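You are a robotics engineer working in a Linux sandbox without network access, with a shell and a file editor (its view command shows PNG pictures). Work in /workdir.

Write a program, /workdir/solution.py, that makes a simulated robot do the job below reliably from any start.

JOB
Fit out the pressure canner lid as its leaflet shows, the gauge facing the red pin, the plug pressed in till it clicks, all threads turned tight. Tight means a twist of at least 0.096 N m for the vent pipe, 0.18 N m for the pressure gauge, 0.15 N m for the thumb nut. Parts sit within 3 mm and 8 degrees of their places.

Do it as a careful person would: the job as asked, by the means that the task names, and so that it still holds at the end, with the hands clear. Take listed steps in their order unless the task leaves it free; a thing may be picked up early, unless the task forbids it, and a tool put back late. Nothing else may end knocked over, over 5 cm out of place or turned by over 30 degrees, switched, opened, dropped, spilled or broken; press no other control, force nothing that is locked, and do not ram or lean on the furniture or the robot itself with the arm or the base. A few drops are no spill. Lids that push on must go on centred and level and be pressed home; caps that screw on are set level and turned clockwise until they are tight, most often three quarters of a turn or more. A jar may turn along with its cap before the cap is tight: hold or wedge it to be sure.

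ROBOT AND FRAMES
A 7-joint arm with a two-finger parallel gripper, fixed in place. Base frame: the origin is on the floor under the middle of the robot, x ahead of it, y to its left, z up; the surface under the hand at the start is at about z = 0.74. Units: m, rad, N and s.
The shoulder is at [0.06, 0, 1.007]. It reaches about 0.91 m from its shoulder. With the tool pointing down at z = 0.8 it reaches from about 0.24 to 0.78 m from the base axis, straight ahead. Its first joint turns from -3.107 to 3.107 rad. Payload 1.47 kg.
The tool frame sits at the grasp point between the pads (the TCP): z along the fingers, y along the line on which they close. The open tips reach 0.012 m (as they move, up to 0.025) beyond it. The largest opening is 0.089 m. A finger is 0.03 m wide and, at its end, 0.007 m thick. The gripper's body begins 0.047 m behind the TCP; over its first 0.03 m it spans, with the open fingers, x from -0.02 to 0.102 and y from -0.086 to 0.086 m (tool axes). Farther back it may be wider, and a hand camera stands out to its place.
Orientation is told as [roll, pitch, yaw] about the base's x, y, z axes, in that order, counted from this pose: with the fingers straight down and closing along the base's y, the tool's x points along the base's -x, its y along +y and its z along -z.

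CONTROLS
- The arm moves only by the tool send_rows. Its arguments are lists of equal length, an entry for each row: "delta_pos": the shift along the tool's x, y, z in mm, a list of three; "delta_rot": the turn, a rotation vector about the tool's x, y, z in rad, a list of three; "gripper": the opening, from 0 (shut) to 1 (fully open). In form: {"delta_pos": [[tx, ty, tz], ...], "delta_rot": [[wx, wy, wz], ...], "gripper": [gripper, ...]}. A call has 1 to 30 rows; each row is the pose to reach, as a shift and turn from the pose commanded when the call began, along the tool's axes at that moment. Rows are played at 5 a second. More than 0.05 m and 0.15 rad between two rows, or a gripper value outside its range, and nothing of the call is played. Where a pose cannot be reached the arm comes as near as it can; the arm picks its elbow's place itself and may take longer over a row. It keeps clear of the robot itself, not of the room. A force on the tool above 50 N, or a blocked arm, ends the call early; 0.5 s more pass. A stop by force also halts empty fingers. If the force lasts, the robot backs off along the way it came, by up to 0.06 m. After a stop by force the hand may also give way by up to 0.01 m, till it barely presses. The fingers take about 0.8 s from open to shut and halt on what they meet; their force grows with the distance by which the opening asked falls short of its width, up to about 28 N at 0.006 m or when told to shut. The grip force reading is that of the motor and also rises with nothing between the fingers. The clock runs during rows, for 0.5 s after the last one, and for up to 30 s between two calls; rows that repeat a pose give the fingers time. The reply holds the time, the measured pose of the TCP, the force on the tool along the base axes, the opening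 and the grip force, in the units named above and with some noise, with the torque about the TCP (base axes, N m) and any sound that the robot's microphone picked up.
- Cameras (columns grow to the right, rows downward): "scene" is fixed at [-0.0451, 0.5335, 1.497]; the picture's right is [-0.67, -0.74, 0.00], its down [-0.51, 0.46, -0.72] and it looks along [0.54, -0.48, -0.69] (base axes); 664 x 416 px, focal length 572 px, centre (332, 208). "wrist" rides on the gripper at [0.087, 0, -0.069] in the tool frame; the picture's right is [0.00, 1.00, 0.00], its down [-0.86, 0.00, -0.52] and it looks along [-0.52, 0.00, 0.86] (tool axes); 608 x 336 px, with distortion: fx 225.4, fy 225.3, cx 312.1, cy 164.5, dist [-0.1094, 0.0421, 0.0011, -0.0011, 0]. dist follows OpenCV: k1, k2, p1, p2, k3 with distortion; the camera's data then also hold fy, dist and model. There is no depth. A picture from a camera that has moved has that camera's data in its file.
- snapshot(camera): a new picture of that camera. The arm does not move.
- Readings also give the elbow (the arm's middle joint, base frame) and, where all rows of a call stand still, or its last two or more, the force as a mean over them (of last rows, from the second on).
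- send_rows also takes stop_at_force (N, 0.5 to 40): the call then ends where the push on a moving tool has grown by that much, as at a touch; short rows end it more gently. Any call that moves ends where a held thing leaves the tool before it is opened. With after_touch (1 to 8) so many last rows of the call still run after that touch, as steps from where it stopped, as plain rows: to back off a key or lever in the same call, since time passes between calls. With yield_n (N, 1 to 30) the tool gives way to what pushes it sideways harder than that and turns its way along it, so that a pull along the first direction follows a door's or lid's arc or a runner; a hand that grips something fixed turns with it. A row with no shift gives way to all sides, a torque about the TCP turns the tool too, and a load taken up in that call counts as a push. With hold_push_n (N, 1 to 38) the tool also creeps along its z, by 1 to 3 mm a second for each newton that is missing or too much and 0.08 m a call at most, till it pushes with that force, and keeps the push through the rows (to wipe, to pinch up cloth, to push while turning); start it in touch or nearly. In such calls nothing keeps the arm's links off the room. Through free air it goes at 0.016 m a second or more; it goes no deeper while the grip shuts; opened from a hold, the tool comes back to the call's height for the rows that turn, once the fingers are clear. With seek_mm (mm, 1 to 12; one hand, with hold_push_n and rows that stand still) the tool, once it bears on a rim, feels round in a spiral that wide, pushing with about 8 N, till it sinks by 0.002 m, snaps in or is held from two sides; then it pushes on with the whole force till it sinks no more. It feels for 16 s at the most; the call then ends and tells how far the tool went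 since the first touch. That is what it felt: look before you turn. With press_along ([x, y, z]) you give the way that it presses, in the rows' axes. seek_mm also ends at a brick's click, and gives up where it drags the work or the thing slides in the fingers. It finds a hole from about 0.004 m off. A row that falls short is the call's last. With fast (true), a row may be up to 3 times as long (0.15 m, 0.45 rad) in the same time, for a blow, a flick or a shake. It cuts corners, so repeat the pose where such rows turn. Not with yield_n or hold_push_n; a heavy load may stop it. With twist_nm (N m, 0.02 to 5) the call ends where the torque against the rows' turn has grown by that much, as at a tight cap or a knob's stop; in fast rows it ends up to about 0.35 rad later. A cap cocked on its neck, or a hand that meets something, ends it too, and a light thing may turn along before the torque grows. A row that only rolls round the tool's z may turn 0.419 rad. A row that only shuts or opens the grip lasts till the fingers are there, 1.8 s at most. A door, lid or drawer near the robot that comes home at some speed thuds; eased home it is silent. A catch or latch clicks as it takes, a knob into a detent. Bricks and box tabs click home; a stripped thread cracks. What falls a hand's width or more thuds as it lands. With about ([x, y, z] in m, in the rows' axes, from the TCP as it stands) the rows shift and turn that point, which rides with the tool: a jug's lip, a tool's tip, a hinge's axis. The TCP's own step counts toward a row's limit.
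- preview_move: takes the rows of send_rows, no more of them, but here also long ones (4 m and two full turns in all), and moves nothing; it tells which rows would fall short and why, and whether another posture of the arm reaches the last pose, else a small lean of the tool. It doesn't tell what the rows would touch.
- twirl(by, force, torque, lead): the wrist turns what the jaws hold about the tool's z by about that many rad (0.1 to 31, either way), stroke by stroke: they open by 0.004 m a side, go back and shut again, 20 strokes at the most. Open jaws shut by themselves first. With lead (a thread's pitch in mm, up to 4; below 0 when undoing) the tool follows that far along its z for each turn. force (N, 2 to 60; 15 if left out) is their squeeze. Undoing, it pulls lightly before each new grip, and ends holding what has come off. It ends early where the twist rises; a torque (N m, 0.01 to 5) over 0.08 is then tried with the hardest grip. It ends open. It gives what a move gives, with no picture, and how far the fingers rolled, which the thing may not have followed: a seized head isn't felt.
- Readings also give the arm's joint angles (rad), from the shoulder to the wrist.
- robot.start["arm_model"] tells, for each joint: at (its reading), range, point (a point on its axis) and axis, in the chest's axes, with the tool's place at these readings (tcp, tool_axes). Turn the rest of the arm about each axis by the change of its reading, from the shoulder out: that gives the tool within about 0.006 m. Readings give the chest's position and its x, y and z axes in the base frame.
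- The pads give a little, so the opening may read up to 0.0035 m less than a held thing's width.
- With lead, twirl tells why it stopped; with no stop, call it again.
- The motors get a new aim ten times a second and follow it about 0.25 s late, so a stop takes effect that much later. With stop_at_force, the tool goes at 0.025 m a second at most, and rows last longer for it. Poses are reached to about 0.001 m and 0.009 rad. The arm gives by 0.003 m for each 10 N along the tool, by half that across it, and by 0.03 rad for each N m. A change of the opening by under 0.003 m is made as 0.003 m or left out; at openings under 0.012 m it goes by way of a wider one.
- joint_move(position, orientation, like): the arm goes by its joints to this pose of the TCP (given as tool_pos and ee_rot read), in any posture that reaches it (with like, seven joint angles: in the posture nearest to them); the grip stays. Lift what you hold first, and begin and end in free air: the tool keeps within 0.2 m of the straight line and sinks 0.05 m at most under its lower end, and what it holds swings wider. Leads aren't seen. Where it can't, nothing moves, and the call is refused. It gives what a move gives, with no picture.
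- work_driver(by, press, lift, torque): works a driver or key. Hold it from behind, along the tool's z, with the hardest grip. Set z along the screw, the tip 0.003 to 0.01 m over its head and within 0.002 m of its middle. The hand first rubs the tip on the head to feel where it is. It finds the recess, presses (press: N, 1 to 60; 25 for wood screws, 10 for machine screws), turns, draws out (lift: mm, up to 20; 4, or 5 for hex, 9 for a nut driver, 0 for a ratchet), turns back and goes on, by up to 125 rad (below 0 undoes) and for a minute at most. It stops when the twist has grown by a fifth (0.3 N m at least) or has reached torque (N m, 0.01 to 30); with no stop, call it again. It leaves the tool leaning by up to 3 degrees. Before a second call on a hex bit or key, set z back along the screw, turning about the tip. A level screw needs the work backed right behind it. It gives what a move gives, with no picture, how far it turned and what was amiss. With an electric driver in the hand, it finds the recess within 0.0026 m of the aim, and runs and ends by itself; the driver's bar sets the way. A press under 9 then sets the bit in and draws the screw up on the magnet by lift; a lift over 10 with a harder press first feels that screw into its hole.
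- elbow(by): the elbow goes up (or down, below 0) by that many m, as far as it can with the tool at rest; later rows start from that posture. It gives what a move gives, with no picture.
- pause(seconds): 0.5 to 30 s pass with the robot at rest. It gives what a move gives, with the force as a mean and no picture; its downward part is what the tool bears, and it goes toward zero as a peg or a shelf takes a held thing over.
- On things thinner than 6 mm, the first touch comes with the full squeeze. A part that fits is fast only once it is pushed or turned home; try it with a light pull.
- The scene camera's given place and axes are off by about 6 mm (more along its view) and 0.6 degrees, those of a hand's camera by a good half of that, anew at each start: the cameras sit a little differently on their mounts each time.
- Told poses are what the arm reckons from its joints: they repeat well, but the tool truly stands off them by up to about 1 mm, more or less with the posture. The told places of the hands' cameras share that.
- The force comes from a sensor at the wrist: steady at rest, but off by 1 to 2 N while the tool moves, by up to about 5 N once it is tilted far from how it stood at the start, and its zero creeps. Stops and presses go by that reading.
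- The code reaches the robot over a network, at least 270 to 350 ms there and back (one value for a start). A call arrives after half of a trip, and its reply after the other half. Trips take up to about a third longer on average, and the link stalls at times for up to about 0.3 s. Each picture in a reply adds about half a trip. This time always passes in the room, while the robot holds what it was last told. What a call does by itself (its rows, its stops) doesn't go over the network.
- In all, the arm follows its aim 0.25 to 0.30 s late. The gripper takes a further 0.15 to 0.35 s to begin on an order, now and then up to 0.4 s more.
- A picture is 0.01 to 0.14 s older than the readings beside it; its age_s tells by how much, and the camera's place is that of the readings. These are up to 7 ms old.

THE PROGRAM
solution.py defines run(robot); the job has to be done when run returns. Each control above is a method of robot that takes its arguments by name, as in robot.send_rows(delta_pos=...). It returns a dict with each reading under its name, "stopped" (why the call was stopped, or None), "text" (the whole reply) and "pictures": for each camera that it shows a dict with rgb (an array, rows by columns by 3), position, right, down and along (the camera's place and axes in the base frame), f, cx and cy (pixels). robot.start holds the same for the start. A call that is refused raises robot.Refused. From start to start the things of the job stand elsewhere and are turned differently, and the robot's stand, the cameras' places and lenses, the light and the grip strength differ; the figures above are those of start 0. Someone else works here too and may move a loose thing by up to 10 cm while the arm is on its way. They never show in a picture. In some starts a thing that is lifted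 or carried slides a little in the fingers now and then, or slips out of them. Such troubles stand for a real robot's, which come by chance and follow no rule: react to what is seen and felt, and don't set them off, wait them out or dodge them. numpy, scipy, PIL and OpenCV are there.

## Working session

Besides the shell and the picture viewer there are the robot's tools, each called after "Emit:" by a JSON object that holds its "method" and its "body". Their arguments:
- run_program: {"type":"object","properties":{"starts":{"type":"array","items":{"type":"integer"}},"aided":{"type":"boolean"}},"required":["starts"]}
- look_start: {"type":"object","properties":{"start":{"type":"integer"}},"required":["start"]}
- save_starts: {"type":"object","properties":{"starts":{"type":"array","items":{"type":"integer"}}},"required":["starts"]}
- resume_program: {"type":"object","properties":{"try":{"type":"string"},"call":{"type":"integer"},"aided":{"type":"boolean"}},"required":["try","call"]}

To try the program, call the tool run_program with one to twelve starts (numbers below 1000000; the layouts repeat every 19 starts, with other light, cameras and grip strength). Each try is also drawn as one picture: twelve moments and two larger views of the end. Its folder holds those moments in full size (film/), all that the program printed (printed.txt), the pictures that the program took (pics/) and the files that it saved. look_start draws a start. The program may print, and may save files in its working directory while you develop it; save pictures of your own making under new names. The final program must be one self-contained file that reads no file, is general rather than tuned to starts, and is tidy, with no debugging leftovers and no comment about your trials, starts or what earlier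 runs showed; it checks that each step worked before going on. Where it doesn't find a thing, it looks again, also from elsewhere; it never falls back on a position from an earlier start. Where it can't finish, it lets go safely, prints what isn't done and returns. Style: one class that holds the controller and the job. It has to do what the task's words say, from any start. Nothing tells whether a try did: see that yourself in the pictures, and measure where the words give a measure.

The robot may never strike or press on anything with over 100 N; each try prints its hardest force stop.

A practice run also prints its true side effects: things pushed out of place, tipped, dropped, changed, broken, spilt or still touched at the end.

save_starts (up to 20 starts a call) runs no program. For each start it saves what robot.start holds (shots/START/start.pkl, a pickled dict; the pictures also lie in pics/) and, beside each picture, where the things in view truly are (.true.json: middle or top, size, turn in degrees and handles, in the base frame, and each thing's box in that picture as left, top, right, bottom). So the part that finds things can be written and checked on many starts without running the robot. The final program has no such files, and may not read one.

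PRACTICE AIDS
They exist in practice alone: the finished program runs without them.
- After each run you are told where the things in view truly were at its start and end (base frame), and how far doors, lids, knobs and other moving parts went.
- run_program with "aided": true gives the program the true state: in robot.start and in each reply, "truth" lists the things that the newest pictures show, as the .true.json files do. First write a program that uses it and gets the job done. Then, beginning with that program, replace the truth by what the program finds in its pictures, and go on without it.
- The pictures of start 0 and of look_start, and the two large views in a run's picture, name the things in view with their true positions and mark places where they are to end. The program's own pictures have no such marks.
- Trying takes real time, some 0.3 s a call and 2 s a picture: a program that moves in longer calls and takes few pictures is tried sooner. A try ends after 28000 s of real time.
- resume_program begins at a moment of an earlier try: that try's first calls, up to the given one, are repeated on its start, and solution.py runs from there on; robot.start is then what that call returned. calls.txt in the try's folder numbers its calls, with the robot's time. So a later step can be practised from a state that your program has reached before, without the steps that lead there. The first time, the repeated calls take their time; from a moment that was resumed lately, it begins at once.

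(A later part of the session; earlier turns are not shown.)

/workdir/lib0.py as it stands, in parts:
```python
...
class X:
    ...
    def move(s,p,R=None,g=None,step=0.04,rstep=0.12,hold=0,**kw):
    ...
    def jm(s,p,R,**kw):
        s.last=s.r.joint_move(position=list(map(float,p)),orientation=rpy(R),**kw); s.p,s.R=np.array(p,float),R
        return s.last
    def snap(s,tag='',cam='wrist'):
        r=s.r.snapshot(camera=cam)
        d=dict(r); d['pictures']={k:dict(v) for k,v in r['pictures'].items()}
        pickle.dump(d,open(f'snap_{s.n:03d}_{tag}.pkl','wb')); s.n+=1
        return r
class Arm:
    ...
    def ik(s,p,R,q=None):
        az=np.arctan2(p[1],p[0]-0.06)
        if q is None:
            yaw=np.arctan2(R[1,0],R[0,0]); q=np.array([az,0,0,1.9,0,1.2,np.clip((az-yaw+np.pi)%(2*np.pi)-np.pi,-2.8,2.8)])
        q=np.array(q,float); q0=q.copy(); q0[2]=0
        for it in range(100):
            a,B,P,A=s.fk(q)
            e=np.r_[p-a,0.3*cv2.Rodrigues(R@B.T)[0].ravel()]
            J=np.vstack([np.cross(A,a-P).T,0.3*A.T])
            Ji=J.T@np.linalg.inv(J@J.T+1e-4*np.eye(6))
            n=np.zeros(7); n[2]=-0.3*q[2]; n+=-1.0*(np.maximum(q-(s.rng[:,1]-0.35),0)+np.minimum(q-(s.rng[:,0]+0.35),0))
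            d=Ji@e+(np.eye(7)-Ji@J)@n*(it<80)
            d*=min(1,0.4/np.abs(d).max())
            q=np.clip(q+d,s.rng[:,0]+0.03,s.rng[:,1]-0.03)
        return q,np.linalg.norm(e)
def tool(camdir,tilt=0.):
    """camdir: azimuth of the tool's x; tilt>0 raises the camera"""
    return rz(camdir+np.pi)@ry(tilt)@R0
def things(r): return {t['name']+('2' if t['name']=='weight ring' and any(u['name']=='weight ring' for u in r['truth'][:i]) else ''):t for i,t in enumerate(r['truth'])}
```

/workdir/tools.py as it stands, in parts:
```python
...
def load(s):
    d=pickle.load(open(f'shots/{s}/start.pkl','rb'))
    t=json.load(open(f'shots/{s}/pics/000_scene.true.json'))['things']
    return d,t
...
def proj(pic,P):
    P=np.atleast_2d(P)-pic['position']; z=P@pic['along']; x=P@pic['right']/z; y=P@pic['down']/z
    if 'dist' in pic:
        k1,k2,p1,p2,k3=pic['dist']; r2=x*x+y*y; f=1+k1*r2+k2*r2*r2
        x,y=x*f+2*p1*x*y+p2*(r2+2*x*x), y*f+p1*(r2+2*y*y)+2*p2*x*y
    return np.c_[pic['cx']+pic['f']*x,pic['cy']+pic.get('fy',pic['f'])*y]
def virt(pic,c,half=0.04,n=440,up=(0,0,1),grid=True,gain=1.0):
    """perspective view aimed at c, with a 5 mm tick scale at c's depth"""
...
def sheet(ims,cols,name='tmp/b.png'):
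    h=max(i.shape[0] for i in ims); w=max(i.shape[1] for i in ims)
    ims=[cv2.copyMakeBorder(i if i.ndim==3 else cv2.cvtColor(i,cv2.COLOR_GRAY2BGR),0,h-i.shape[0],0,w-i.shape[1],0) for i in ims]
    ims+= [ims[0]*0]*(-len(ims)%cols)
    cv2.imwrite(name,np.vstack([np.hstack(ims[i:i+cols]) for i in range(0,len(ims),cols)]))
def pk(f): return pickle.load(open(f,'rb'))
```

View /workdir/tmp/b.png

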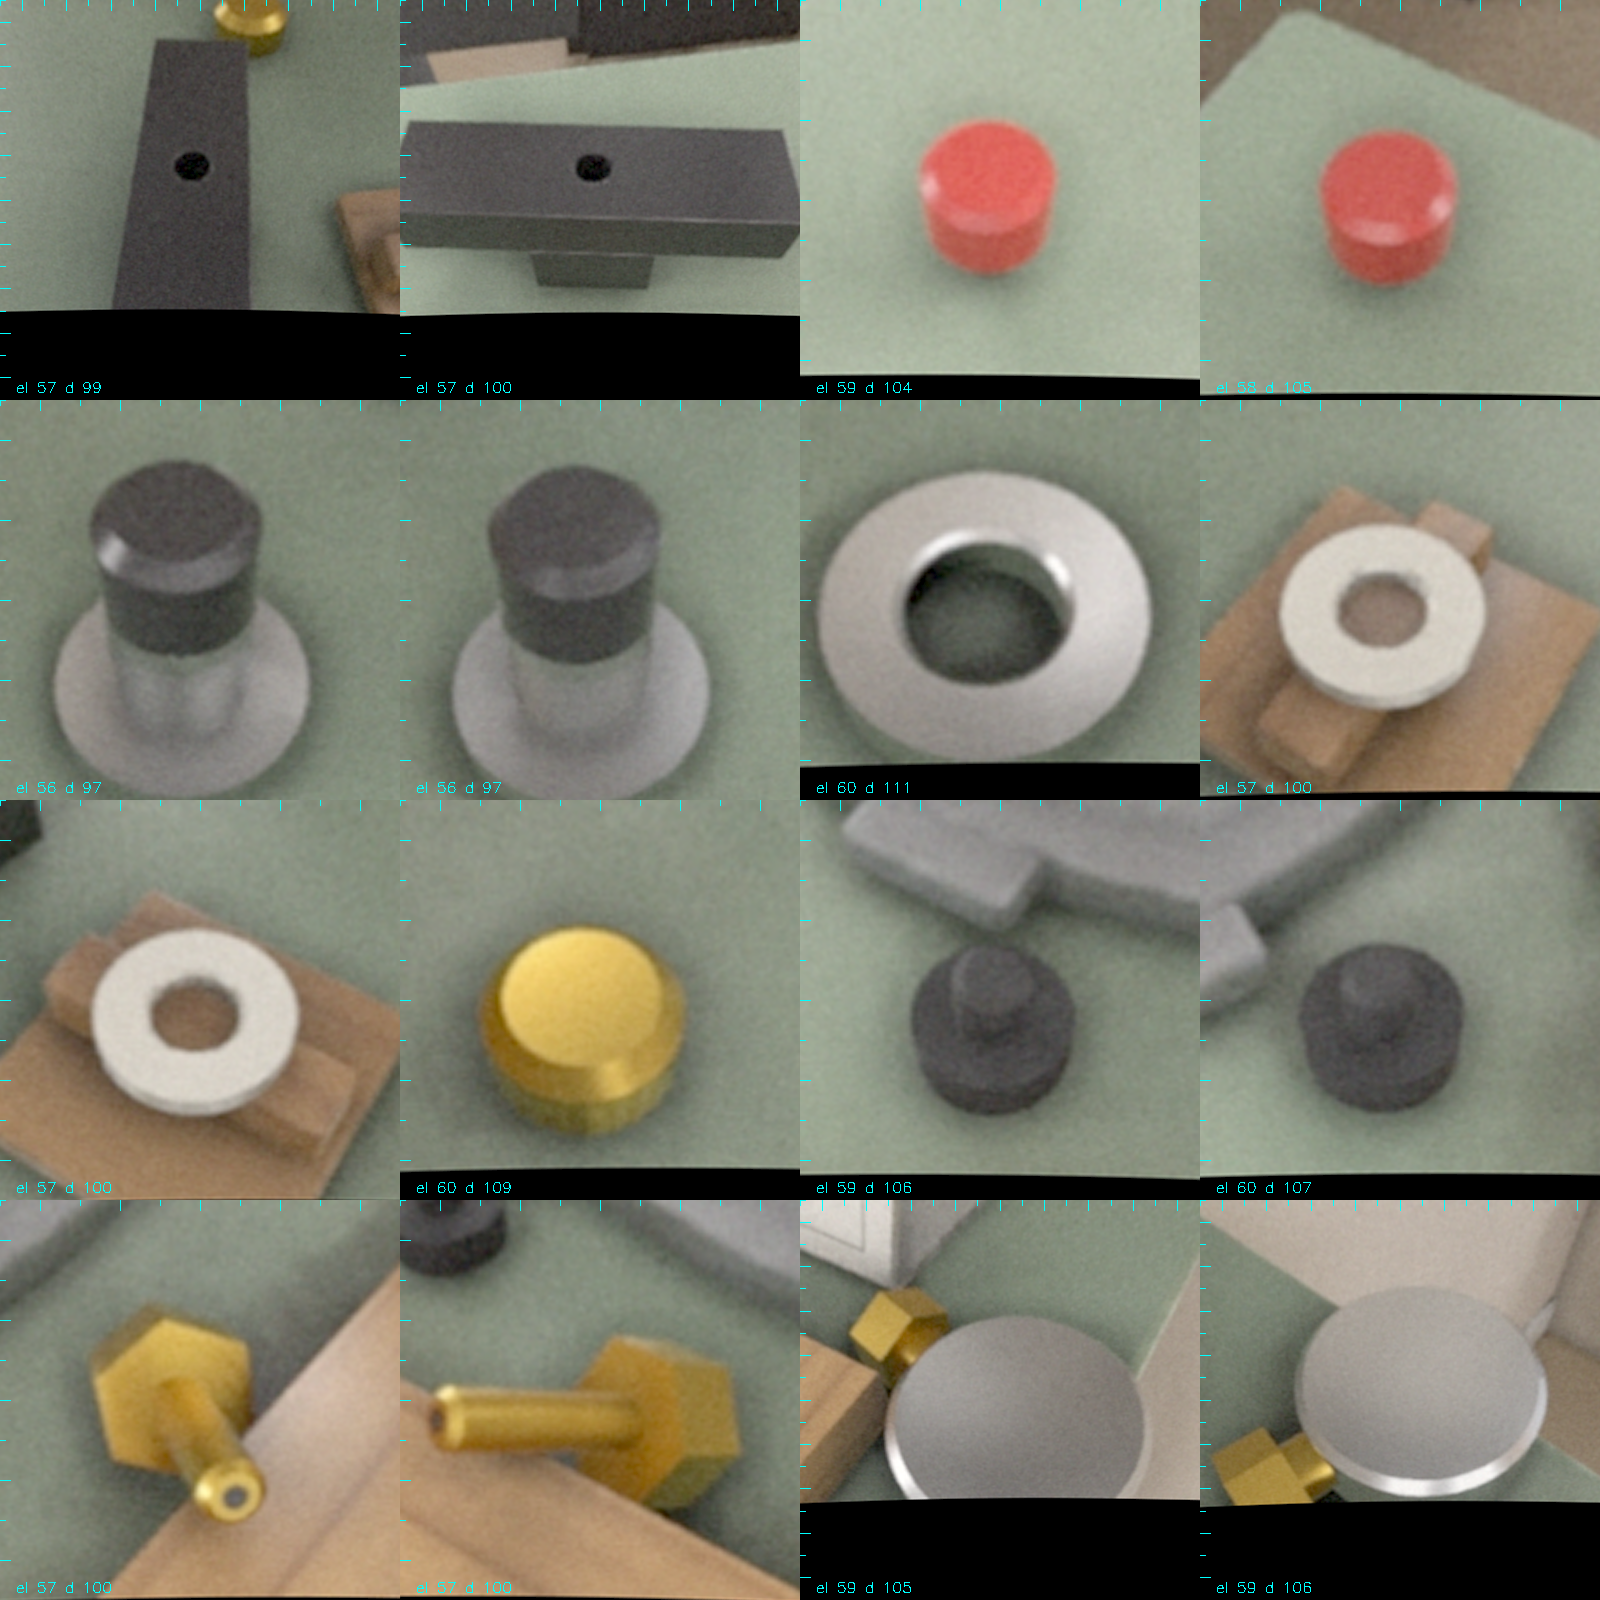

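```bash
cd /workdir; sed -i 's/d\*=min(1,0.4\/np.abs(d).max())/d*=0.4\/max(0.4,np.abs(d).max())/' lib0.py; cat > body.py <<'EOF'
def run(robot):
    x=X(robot); arm=Arm(robot.start); T=things(robot.start)
    def go(p,R,z=0.92):
        p=np.array(p,float)
        x.move([x.p[0],x.p[1],max(x.p[2],z)])
        up=np.array([p[0],p[1],max(z,p[2])]); q,e=arm.ik(up,R)
        try: r=x.jm(up,R,like=q.tolist())
        except robot.Refused as ex: print('refused',ex); return False
        x.move(p,R,hold=1); return True
    C={n:np.array(t['centre']) for n,t in T.items()}
    C.update(peg=np.array([0.585,-0.195,0.76]),gstud=np.array([0.565,0.01,0.79]),lock=np.array([0.41,0.01,0.785]),stud=np.array([0.485,0.01,0.79]))
    views=[('lid handle',180,.785),('lid handle',-100,.785),('lock pin',-90,.78),('regulator weight',100,.82),('weight ring',-165,.80),('thumb nut',180,.78),('safety plug',180,.785),('vent pipe',-155,.80),('pressure gauge',-120,.785),('pressure gauge',-170,.79),('peg',-100,.80),('gstud',90,.815),('lock',180,.81),('stud',-90,.825),('stud',180,.825)]
    for n,d,z in views:
        c=C[n]
        d=np.radians(d); R=tool(d,-0.45)
        cam=np.array([c[0]+np.cos(d)*0.125,c[1]+np.sin(d)*0.125,z+0.01])
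        p=cam-R@np.array([0.087,0,-0.069])
        if go(p,R): x.snap(n.replace(' ','_'))
    cam=robot.start['pictures']['scene']
    p=cam['position']+cam['along']*0.45+cam['down']*0.10
    az=np.arctan2(cam['right'][1],cam['right'][0])
    for k in (0,np.pi/2):
        go(p,tool(az+k)); x.snap('hand','scene')
    x.move(p,g=0.2,hold=5);x.snap('hand','scene');x.snap('shut')
    a=np.array(cam['along']); r=np.array(cam['right']); R=np.c_[r,np.cross(cam['down'],r),cam['down']]
    print(np.linalg.det(R))
    go(cam['position']+cam['along']*0.6+cam['down']*0.15,R);x.snap('hand','scene')
EOF
cat lib0.py body.py > solution.py
```

```text
(no output)
```

Emit:
{"method": "run_program", "body": {"starts": [0], "aided": true}}

```text
start 0: the program ran to its end; ended at 145 s after 75 calls; force stops 0; side effects: none; picture: runs/005_start0/film.png
truly, at the start (base frame, m): lid handle middle [0.329, 0.197, 0.756], turned -102.0 degrees; lock pin middle [0.296, -0.23, 0.751], turned -100.0 degrees; regulator weight middle [0.576, 0.197, 0.76], turned -35.0 degrees; weight ring middle [0.502, 0.216, 0.744], turned 10.0 degrees; weight ring middle [0.656, 0.266, 0.744], turned 141.0 degrees; gauge washer middle [0.387, 0.179, 0.756], turned -93.0 degrees; thumb nut middle [0.361, 0.275, 0.746], turned -141.0 degrees; safety plug middle [0.426, -0.135, 0.749], turned -38.0 degrees; vent pipe middle [0.471, -0.161, 0.756], turned -34.0 degrees; pressure gauge middle [0.628, -0.246, 0.75], turned -14.0 degrees; fittings board middle [0.505, -0.197, 0.753], turned -89.0 degrees; pressure canner lid middle [0.485, 0.01, 0.776], turned -90.0 degrees; canner lid leaflet middle [0.724, 0.01, 0.883], turned -90.0 degrees
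truly, at the end (base frame, m): lid handle middle [0.321, 0.159, 0.756], turned -98.0 degrees; lock pin middle [0.296, -0.23, 0.751], turned -100.0 degrees; regulator weight middle [0.576, 0.197, 0.76], turned -35.0 degrees; weight ring middle [0.502, 0.216, 0.744], turned 10.0 degrees; weight ring middle [0.656, 0.266, 0.744], turned 141.0 degrees; thumb nut middle [0.361, 0.275, 0.746], turned -141.0 degrees; safety plug middle [0.426, -0.135, 0.749], turned -38.0 degrees; vent pipe middle [0.47, -0.162, 0.757], turned -39.0 degrees; long rail middle [0.38, 0.34, 0.762], turned -90.0 degrees; long rail middle [0.38, 0.385, 0.762], turned -90.0 degrees; washer rest middle [0.387, 0.179, 0.747], turned -93.0 degrees; short rail middle [0.517, 0.34, 0.762], turned -90.0 degrees; towel holder middle [0.465, 0.55, 0.749], turned -90.0 degrees; long rail middle [0.562, 0.385, 0.762], turned -90.0 degrees
0.9999915780322741
```

```bash
cd /workdir; python3 -c "
from tools import *
ims=[];big=[]
C={t['name']:t['centre'] for t in load(0)[1][::-1]}
C.update(peg=np.array([0.585,-0.195,0.76]),gstud=np.array([0.565,0.01,0.79]),lock=np.array([0.41,0.01,0.785]),stud=np.array([0.485,0.01,0.79]))
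for f in sorted(glob.glob('runs/005_start0/snap*')):
    d=pk(f); n=f.split('/')[-1][9:-4].replace('_',' ')
    if n in C:
      print(n,[t['centre'] for t in d['truth'] if t['name']=='lid handle'])
      ims.append(virt(d['pictures']['wrist'],C[n],half=0.045 if n in('lid handle','pressure gauge') else 0.025,n=400,gain=1.6))
    else: big.append(list(d['pictures'].values())[0]['rgb'][...,::-1])
sheet(ims,4); sheet(big,3,'tmp/c.png')
"
```

```text
lid handle [[0.329, 0.197, 0.756]]
lid handle [[0.329, 0.197, 0.756]]
lock pin [[0.329, 0.197, 0.756]]
regulator weight [[0.329, 0.197, 0.756]]
weight ring [[0.329, 0.197, 0.756]]
thumb nut [[0.321, 0.159, 0.756]]
safety plug [[0.321, 0.159, 0.756]]
vent pipe [[0.321, 0.159, 0.756]]
pressure gauge [[0.321, 0.159, 0.756]]
pressure gauge [[0.321, 0.159, 0.756]]
peg [[0.321, 0.159, 0.756]]
gstud [[0.321, 0.159, 0.756]]
lock [[0.321, 0.159, 0.756]]
stud [[0.321, 0.159, 0.756]]
stud [[0.321, 0.159, 0.756]]
```

View /workdir/tmp/b.png

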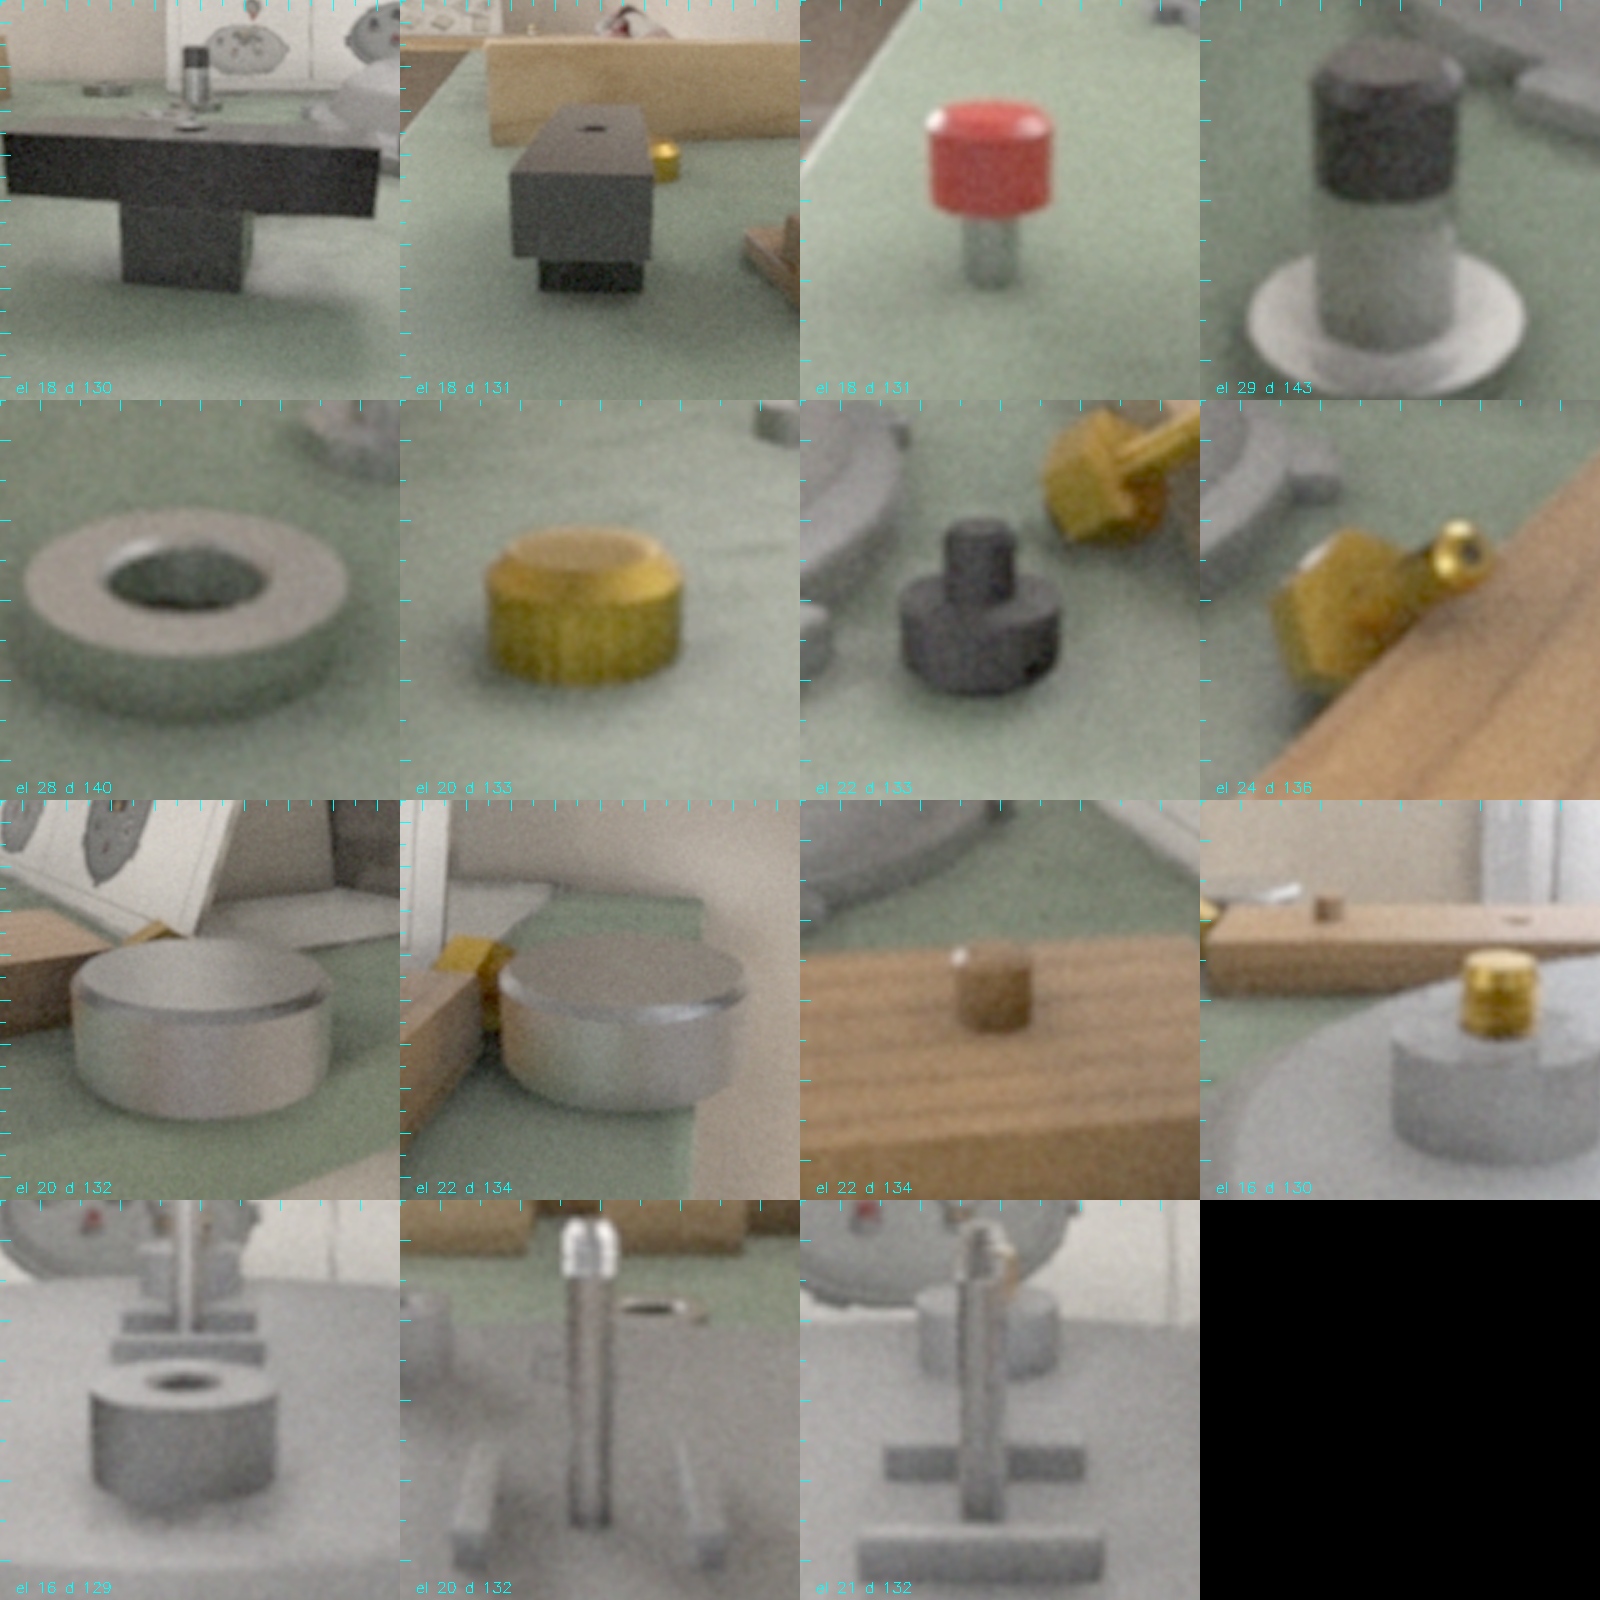

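View /workdir/tmp/c.png

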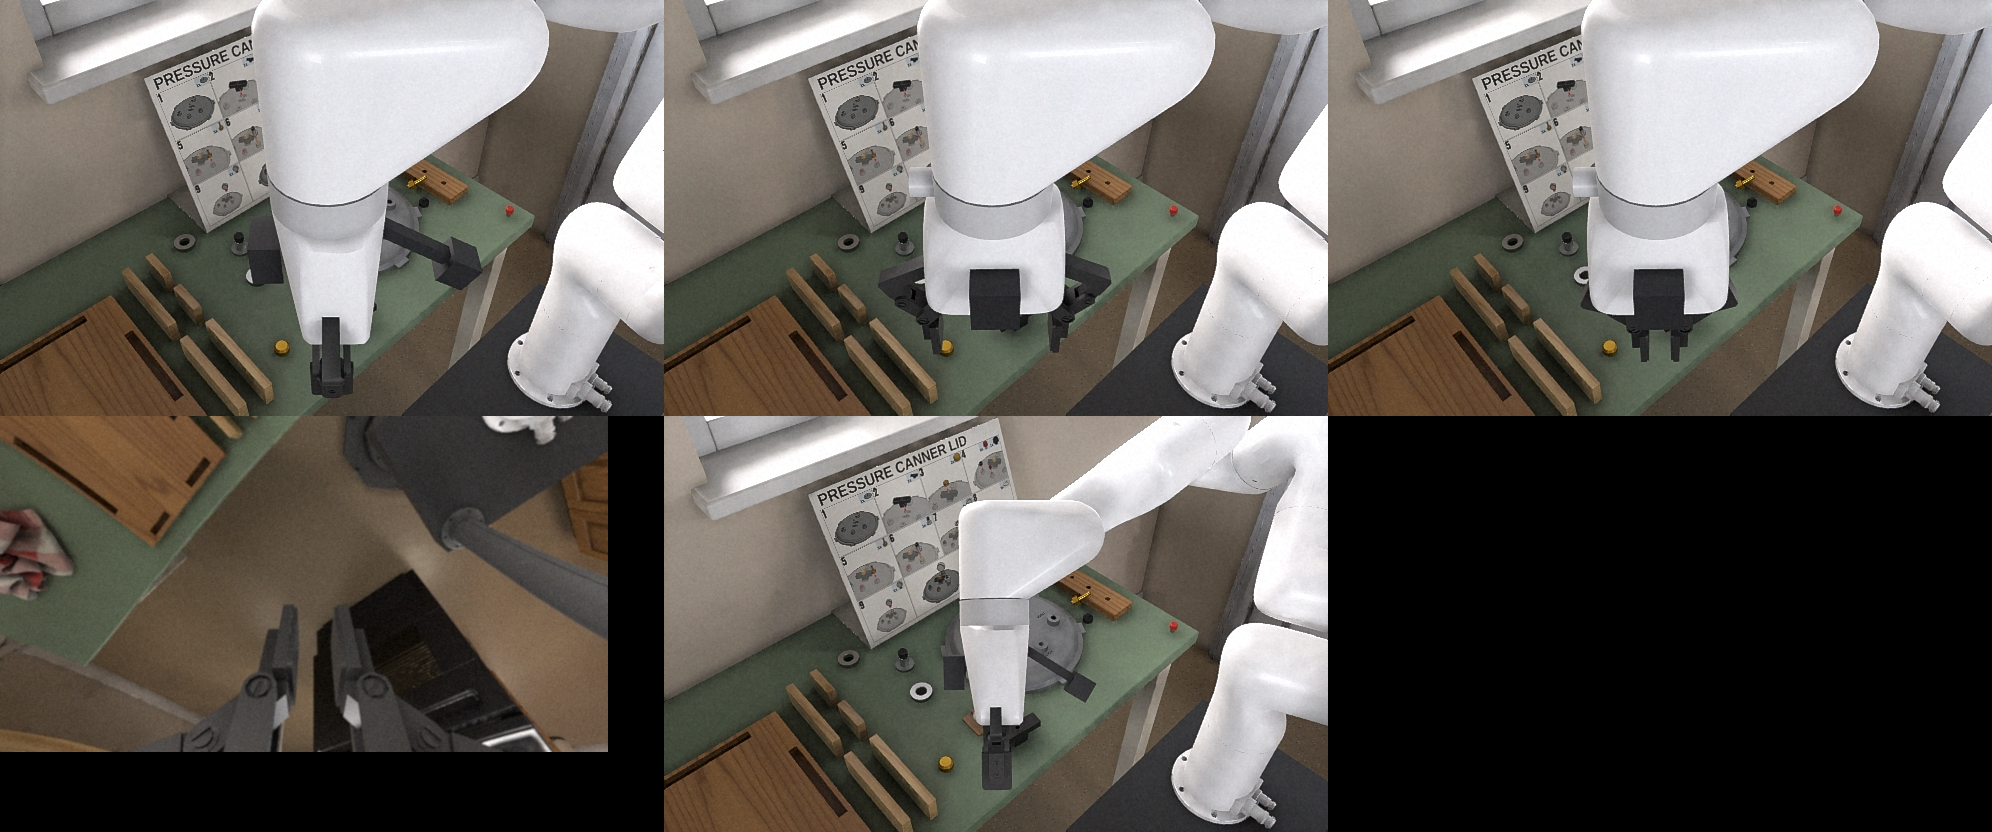

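```bash
cd /workdir; cat runs/005_start0/calls.txt | tail -3; python3 -c "
from tools import *
from lib0 import *
fs=sorted(glob.glob('runs/005_start0/snap*hand*'))
d=pk(fs[-1]); pic=d['pictures']['scene']
cam=pic
a=np.array(cam['along']); r=np.array(cam['right']); R=np.c_[r,np.cross(cam['down'],r),cam['down']]
p=cam['position']+cam['along']*0.6+cam['down']*0.15
gx=np.arange(-100,180,0.25);gz=np.arange(-300,50,0.25)
P=p+gx[None,:,None]*R[:,0]/1000+gz[:,None,None]*R[:,2]/1000
uv=proj(pic,P.reshape(-1,3)).reshape(len(gz),len(gx),2).astype(np.float32)
im=cv2.remap(np.ascontiguousarray(pic['rgb'][...,::-1]),uv[...,0],uv[...,1],cv2.INTER_CUBIC)
for x in range(-100,180,20):
  cv2.line(im,((x+100)*4,0),((x+100)*4,1400),(255,255,0) if x else (0,0,255)); cv2.putText(im,str(x),((x+100)*4,15),0,0.5,(0,0,255))
for z in range(-300,50,20):
  cv2.line(im,(0,(z+300)*4),(1200,(z+300)*4),(255,255,0) if z else (0,0,255)); cv2.putText(im,str(z),(0,(z+300)*4),0,0.5,(0,0,255))
cv2.imwrite('tmp/b.png',im)
"
```

```text
73 143.2 s joint_move
74 144.5 s send_rows
75 144.9 s snapshot
```

View /workdir/tmp/b.png

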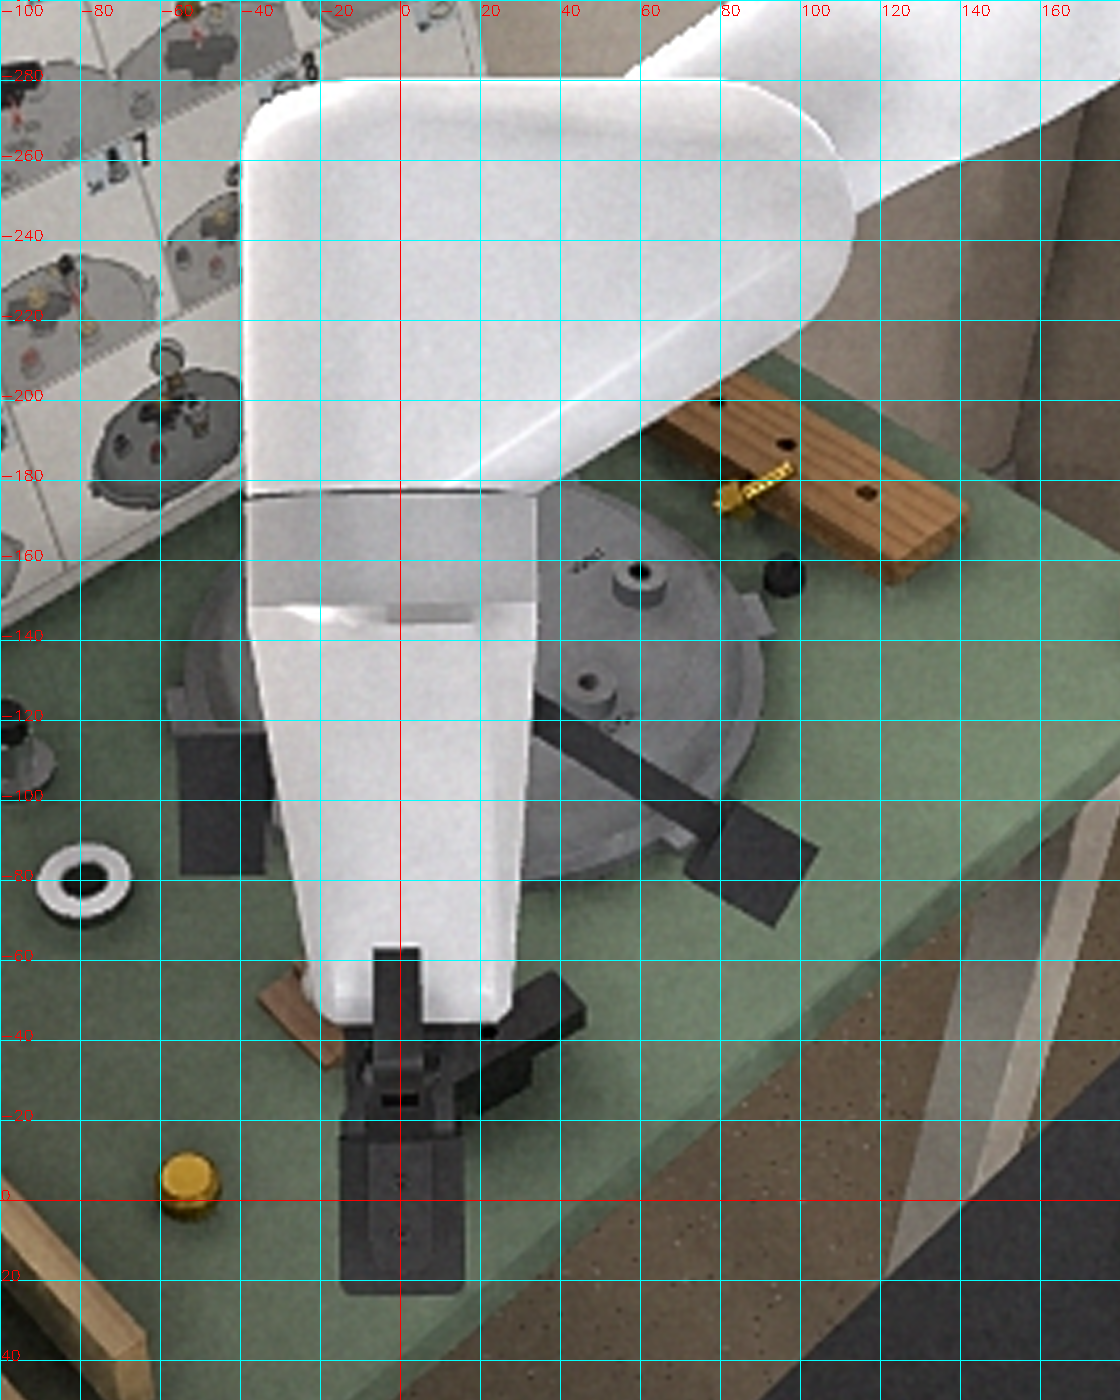

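```bash
cd /workdir
cat > body.py <<'EOF'
def run(robot):
    x=X(robot); arm=Arm(robot.start); T=things(robot.start)
    def go(p,R,z=0.90):
        p=np.array(p,float)
        if x.p[2]<z: x.move([x.p[0],x.p[1],z])
        up=np.array([p[0],p[1],max(z,p[2])]); q,e=arm.ik(up,R)
        r=x.jm(up,R,like=q.tolist())
        x.move(p,R,hold=2); return True
    c=np.array([0.485,0.01,0.785])
    for d in (-135,-90,-45,0,45,90,135):
        d=np.radians(d); R=tool(d,0)
        for off,z in ((0.0,0.85),(0.02,0.91)):
            go([c[0]+np.cos(d)*off,c[1]+np.sin(d)*off,z],R); 
            r=x.snap('lid'); pickle.dump(dict(x.last),open(f'read_{x.n-1:03d}.pkl','wb'))
    R=tool(np.pi/2)
    x.move([0.485,0.01,0.9],R,g=0,hold=5)
    for p in ([0.33,-0.1,0.74],[0.6,0.15,0.74],[0.485,0.01,0.81],[0.445,0.045,0.775],[0.418,0.01,0.785],[0.562,0.01,0.80]):
        go([p[0],p[1],p[2]+0.04],R)
        r=x.move([p[0],p[1],p[2]+0.015],R,step=0.001,stop_at_force=2)
        print(p,r['text'].replace('\n','; ')[:260])
        r=robot.pause(seconds=1); print('   ',r['text'].replace('\n','; ')[:200])
        r=robot.send_rows(delta_pos=[[0,0,0]]*3,delta_rot=[[0,0,0]]*3,gripper=[0]*3); print('   ',r['text'].replace('\n','; ')[:200])
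    x.move([x.p[0],x.p[1],0.95])
EOF
cat lib0.py body.py > solution.py
```

```text
(no output)
```

Emit:
{"method": "run_program", "body": {"starts": [0], "aided": true}}

```text
start 0: the program ran to its end; ended at 146 s after 86 calls; force stops 0; side effects: none; picture: runs/006_start0/film.png
truly, at the start (base frame, m): lid handle middle [0.329, 0.197, 0.756], turned -102.0 degrees; lock pin middle [0.296, -0.23, 0.751], turned -100.0 degrees; regulator weight middle [0.576, 0.197, 0.76], turned -35.0 degrees; weight ring middle [0.502, 0.216, 0.744], turned 10.0 degrees; weight ring middle [0.656, 0.266, 0.744], turned 141.0 degrees; gauge washer middle [0.387, 0.179, 0.756], turned -93.0 degrees; thumb nut middle [0.361, 0.275, 0.746], turned -141.0 degrees; safety plug middle [0.426, -0.135, 0.749], turned -38.0 degrees; vent pipe middle [0.471, -0.161, 0.756], turned -34.0 degrees; pressure gauge middle [0.628, -0.246, 0.75], turned -14.0 degrees; fittings board middle [0.505, -0.197, 0.753], turned -89.0 degrees; pressure canner lid middle [0.485, 0.01, 0.776], turned -90.0 degrees; canner lid leaflet middle [0.724, 0.01, 0.883], turned -90.0 degrees
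truly, at the end (base frame, m): lid handle middle [0.329, 0.197, 0.756], turned -102.0 degrees; lock pin middle [0.296, -0.23, 0.751], turned -100.0 degrees; regulator weight middle [0.576, 0.197, 0.76], turned -35.0 degrees; weight ring middle [0.502, 0.216, 0.744], turned 10.0 degrees; weight ring middle [0.656, 0.266, 0.744], turned 141.0 degrees; gauge washer middle [0.387, 0.179, 0.756], turned -93.0 degrees; thumb nut middle [0.361, 0.275, 0.746], turned -141.0 degrees; safety plug middle [0.426, -0.135, 0.749], turned -38.0 degrees; vent pipe middle [0.471, -0.161, 0.756], turned -34.0 degrees; pressure gauge middle [0.628, -0.246, 0.75], turned -14.0 degrees; canner lid leaflet middle [0.724, 0.01, 0.883], turned -90.0 degrees; pressure canner lid middle [0.485, 0.01, 0.776], turned -90.0 degrees; fittings board middle [0.505, -0.197, 0.753], turned -89.0 degrees; washer rest middle [0.387, 0.179, 0.747], turned -93.0 degrees; short rail middle [0.517, 0.34, 0.762], turned -90.0 degrees; short rail middle [0.608, 0.34, 0.762], turned -90.0 degrees
e: [-0.1, -0.1, 0.1]; mean force: [0.04, -0.21, 0.17]; moment: [0.02, 0.01, 0.01]; grip_width: 0.0; gripper_force:
STOP stopped in row 20: the force on the tool changed by as much as was asked; the commanded pose now lies on the row's line, as far along as the tool got
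[0.445, 0.045, 0.775] time: 113.7; tool_pos: [0.4452, 0.0451, 0.7983]; ee_rot: [0.0, 0.0, -1.567]; wrist_force: [0.2, -0.1, 0.3]; moment: [-0.01, 0.06, 0.01]; grip_width: 0.0; gripper_force: 21.2; joint angles: [0.105, 0.051, 0.012, 2.543, -0.002, 0.546, -1.456]; elbow: [0.127, 0.0
    time: 115.6; tool_pos: [0.4453, 0.0451, 0.7983]; ee_rot: [0.002, 0.0, -1.567]; wrist_force: [0.2, 0.1, 0.1]; mean force: [0.16, 0.25, 0.05]; moment: [-0.02, 0.03, 0.0]; grip_width: 0.0; gripper_force:
    time: 117.0; tool_pos: [0.4453, 0.0451, 0.7983]; ee_rot: [0.002, 0.0, -1.567]; wrist_force: [0.1, 0.1, 0.0]; mean force: [0.18, 0.24, 0.01]; moment: [-0.03, 0.03, 0.0]; grip_width: 0.0; gripper_force:
STOP stopped in row 18: the force on the tool changed by as much as was asked; the commanded pose now lies on the row's line, as far along as the tool got
[0.418, 0.01, 0.785] time: 126.1; tool_pos: [0.4188, 0.0098, 0.8102]; ee_rot: [0.002, 0.0, -1.567]; wrist_force: [0.2, 0.2, 0.1]; moment: [-0.03, 0.06, 0.0]; grip_width: 0.0; gripper_force: 21.5; joint angles: [0.073, -0.07, -0.047, 2.639, -0.005, 0.571, -1.541]; elbow: [0.092, -0
    time: 128.0; tool_pos: [0.4188, 0.0098, 0.8102]; ee_rot: [0.002, 0.0, -1.567]; wrist_force: [0.2, 0.3, -0.1]; mean force: [0.28, 0.18, 0.0]; moment: [-0.05, 0.03, 0.0]; grip_width: 0.0; gripper_force:
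    time: 129.5; tool_pos: [0.4188, 0.0098, 0.8102]; ee_rot: [0.002, 0.0, -1.567]; wrist_force: [0.4, 0.3, -0.1]; mean force: [0.34, 0.21, -0.09]; moment: [-0.05, 0.07, -0.01]; grip_width: 0.0; gripper_fo
[0.562, 0.01, 0.8] time: 140.5; tool_pos: [0.5623, 0.0103, 0.8151]; ee_rot: [0.0, -0.002, -1.567]; wrist_force: [0.2, -0.1, 0.2]; moment: [0.0, 0.03, 0.01]; grip_width: 0.0; gripper_force: 21.1; joint angles: [0.01, 0.321, 0.012, 2.1, -0.009, 0.721, -1.546]; elbow: [0.2029, 0.00
    time: 142.4; tool_pos: [0.5622, 0.0103, 0.8151]; ee_rot: [0.0, -0.002, -1.567]; wrist_force: [0.2, 0.0, 0.2]; mean force: [0.28, 0.01, 0.08]; moment: [-0.01, 0.04, 0.01]; grip_width: 0.0; gripper_forc
    time: 143.9; tool_pos: [0.5623, 0.0103, 0.8151]; ee_rot: [0.0, -0.002, -1.567]; wrist_force: [0.3, 0.0, -0.1]; mean force: [0.26, 0.03, 0.05]; moment: [-0.02, 0.05, 0.01]; grip_width: 0.0; gripper_for
```

```bash
cd /workdir; cut -c1-190 runs/006_start0/printed.txt | grep -v '^   '; python3 -c "
from tools import *
ims=[]
for f in sorted(glob.glob('runs/006_start0/snap*'))[2:8]:
    d=pk(f); pic=d['pictures']['wrist']
    gx=np.arange(110,-110,-0.4)/1000
    P=np.stack(np.broadcast_arrays(0.485+gx[:,None],0.01+gx[None,:],0.786),-1)
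    uv=proj(pic,P.reshape(-1,3)).reshape(len(gx),len(gx),2).astype(np.float32)
    im=cv2.remap(np.ascontiguousarray(pic['rgb'][...,::-1]),uv[...,0],uv[...,1],cv2.INTER_CUBIC)
    for k in range(25,550,50): im[k,::3]=(255,255,0); im[::3,k]=(255,255,0)
    ims.append(im)
sheet(ims,3)
"
```

```text
STOP stopped in row 19: the force on the tool changed by as much as was asked; the commanded pose now lies on the row's line, as far along as the tool got
[0.33, -0.1, 0.74] time: 72.5; tool_pos: [0.3304, -0.0999, 0.7641]; ee_rot: [0.002, 0.0, -1.573]; wrist_force: [0.5, -0.1, 0.6]; moment: [0.01, 0.06, 0.0]; grip_width: 0.0; gripper_force: 21
STOP stopped in row 19: the force on the tool changed by as much as was asked; the commanded pose now lies on the row's line, as far along as the tool got
[0.6, 0.15, 0.74] time: 86.6; tool_pos: [0.5997, 0.1496, 0.7643]; ee_rot: [0.0, 0.002, -1.568]; wrist_force: [0.3, 0.0, 0.1]; moment: [0.0, 0.05, 0.01]; grip_width: 0.0; gripper_force: 21.8;
STOP stopped in row 17: the force on the tool changed by as much as was asked; the commanded pose now lies on the row's line, as far along as the tool got
[0.485, 0.01, 0.81] time: 101.1; tool_pos: [0.4855, 0.01, 0.836]; ee_rot: [0.0, 0.0, -1.568]; wrist_force: [0.0, -0.2, 0.1]; moment: [0.04, 0.02, 0.0]; grip_width: 0.0; gripper_force: 21.7; 
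STOP stopped in row 20: the force on the tool changed by as much as was asked; the commanded pose now lies on the row's line, as far along as the tool got
[0.445, 0.045, 0.775] time: 113.7; tool_pos: [0.4452, 0.0451, 0.7983]; ee_rot: [0.0, 0.0, -1.567]; wrist_force: [0.2, -0.1, 0.3]; moment: [-0.01, 0.06, 0.01]; grip_width: 0.0; gripper_force:
STOP stopped in row 18: the force on the tool changed by as much as was asked; the commanded pose now lies on the row's line, as far along as the tool got
[0.418, 0.01, 0.785] time: 126.1; tool_pos: [0.4188, 0.0098, 0.8102]; ee_rot: [0.002, 0.0, -1.567]; wrist_force: [0.2, 0.2, 0.1]; moment: [-0.03, 0.06, 0.0]; grip_width: 0.0; gripper_force: 
[0.562, 0.01, 0.8] time: 140.5; tool_pos: [0.5623, 0.0103, 0.8151]; ee_rot: [0.0, -0.002, -1.567]; wrist_force: [0.2, -0.1, 0.2]; moment: [0.0, 0.03, 0.01]; grip_width: 0.0; gripper_force: 2
```

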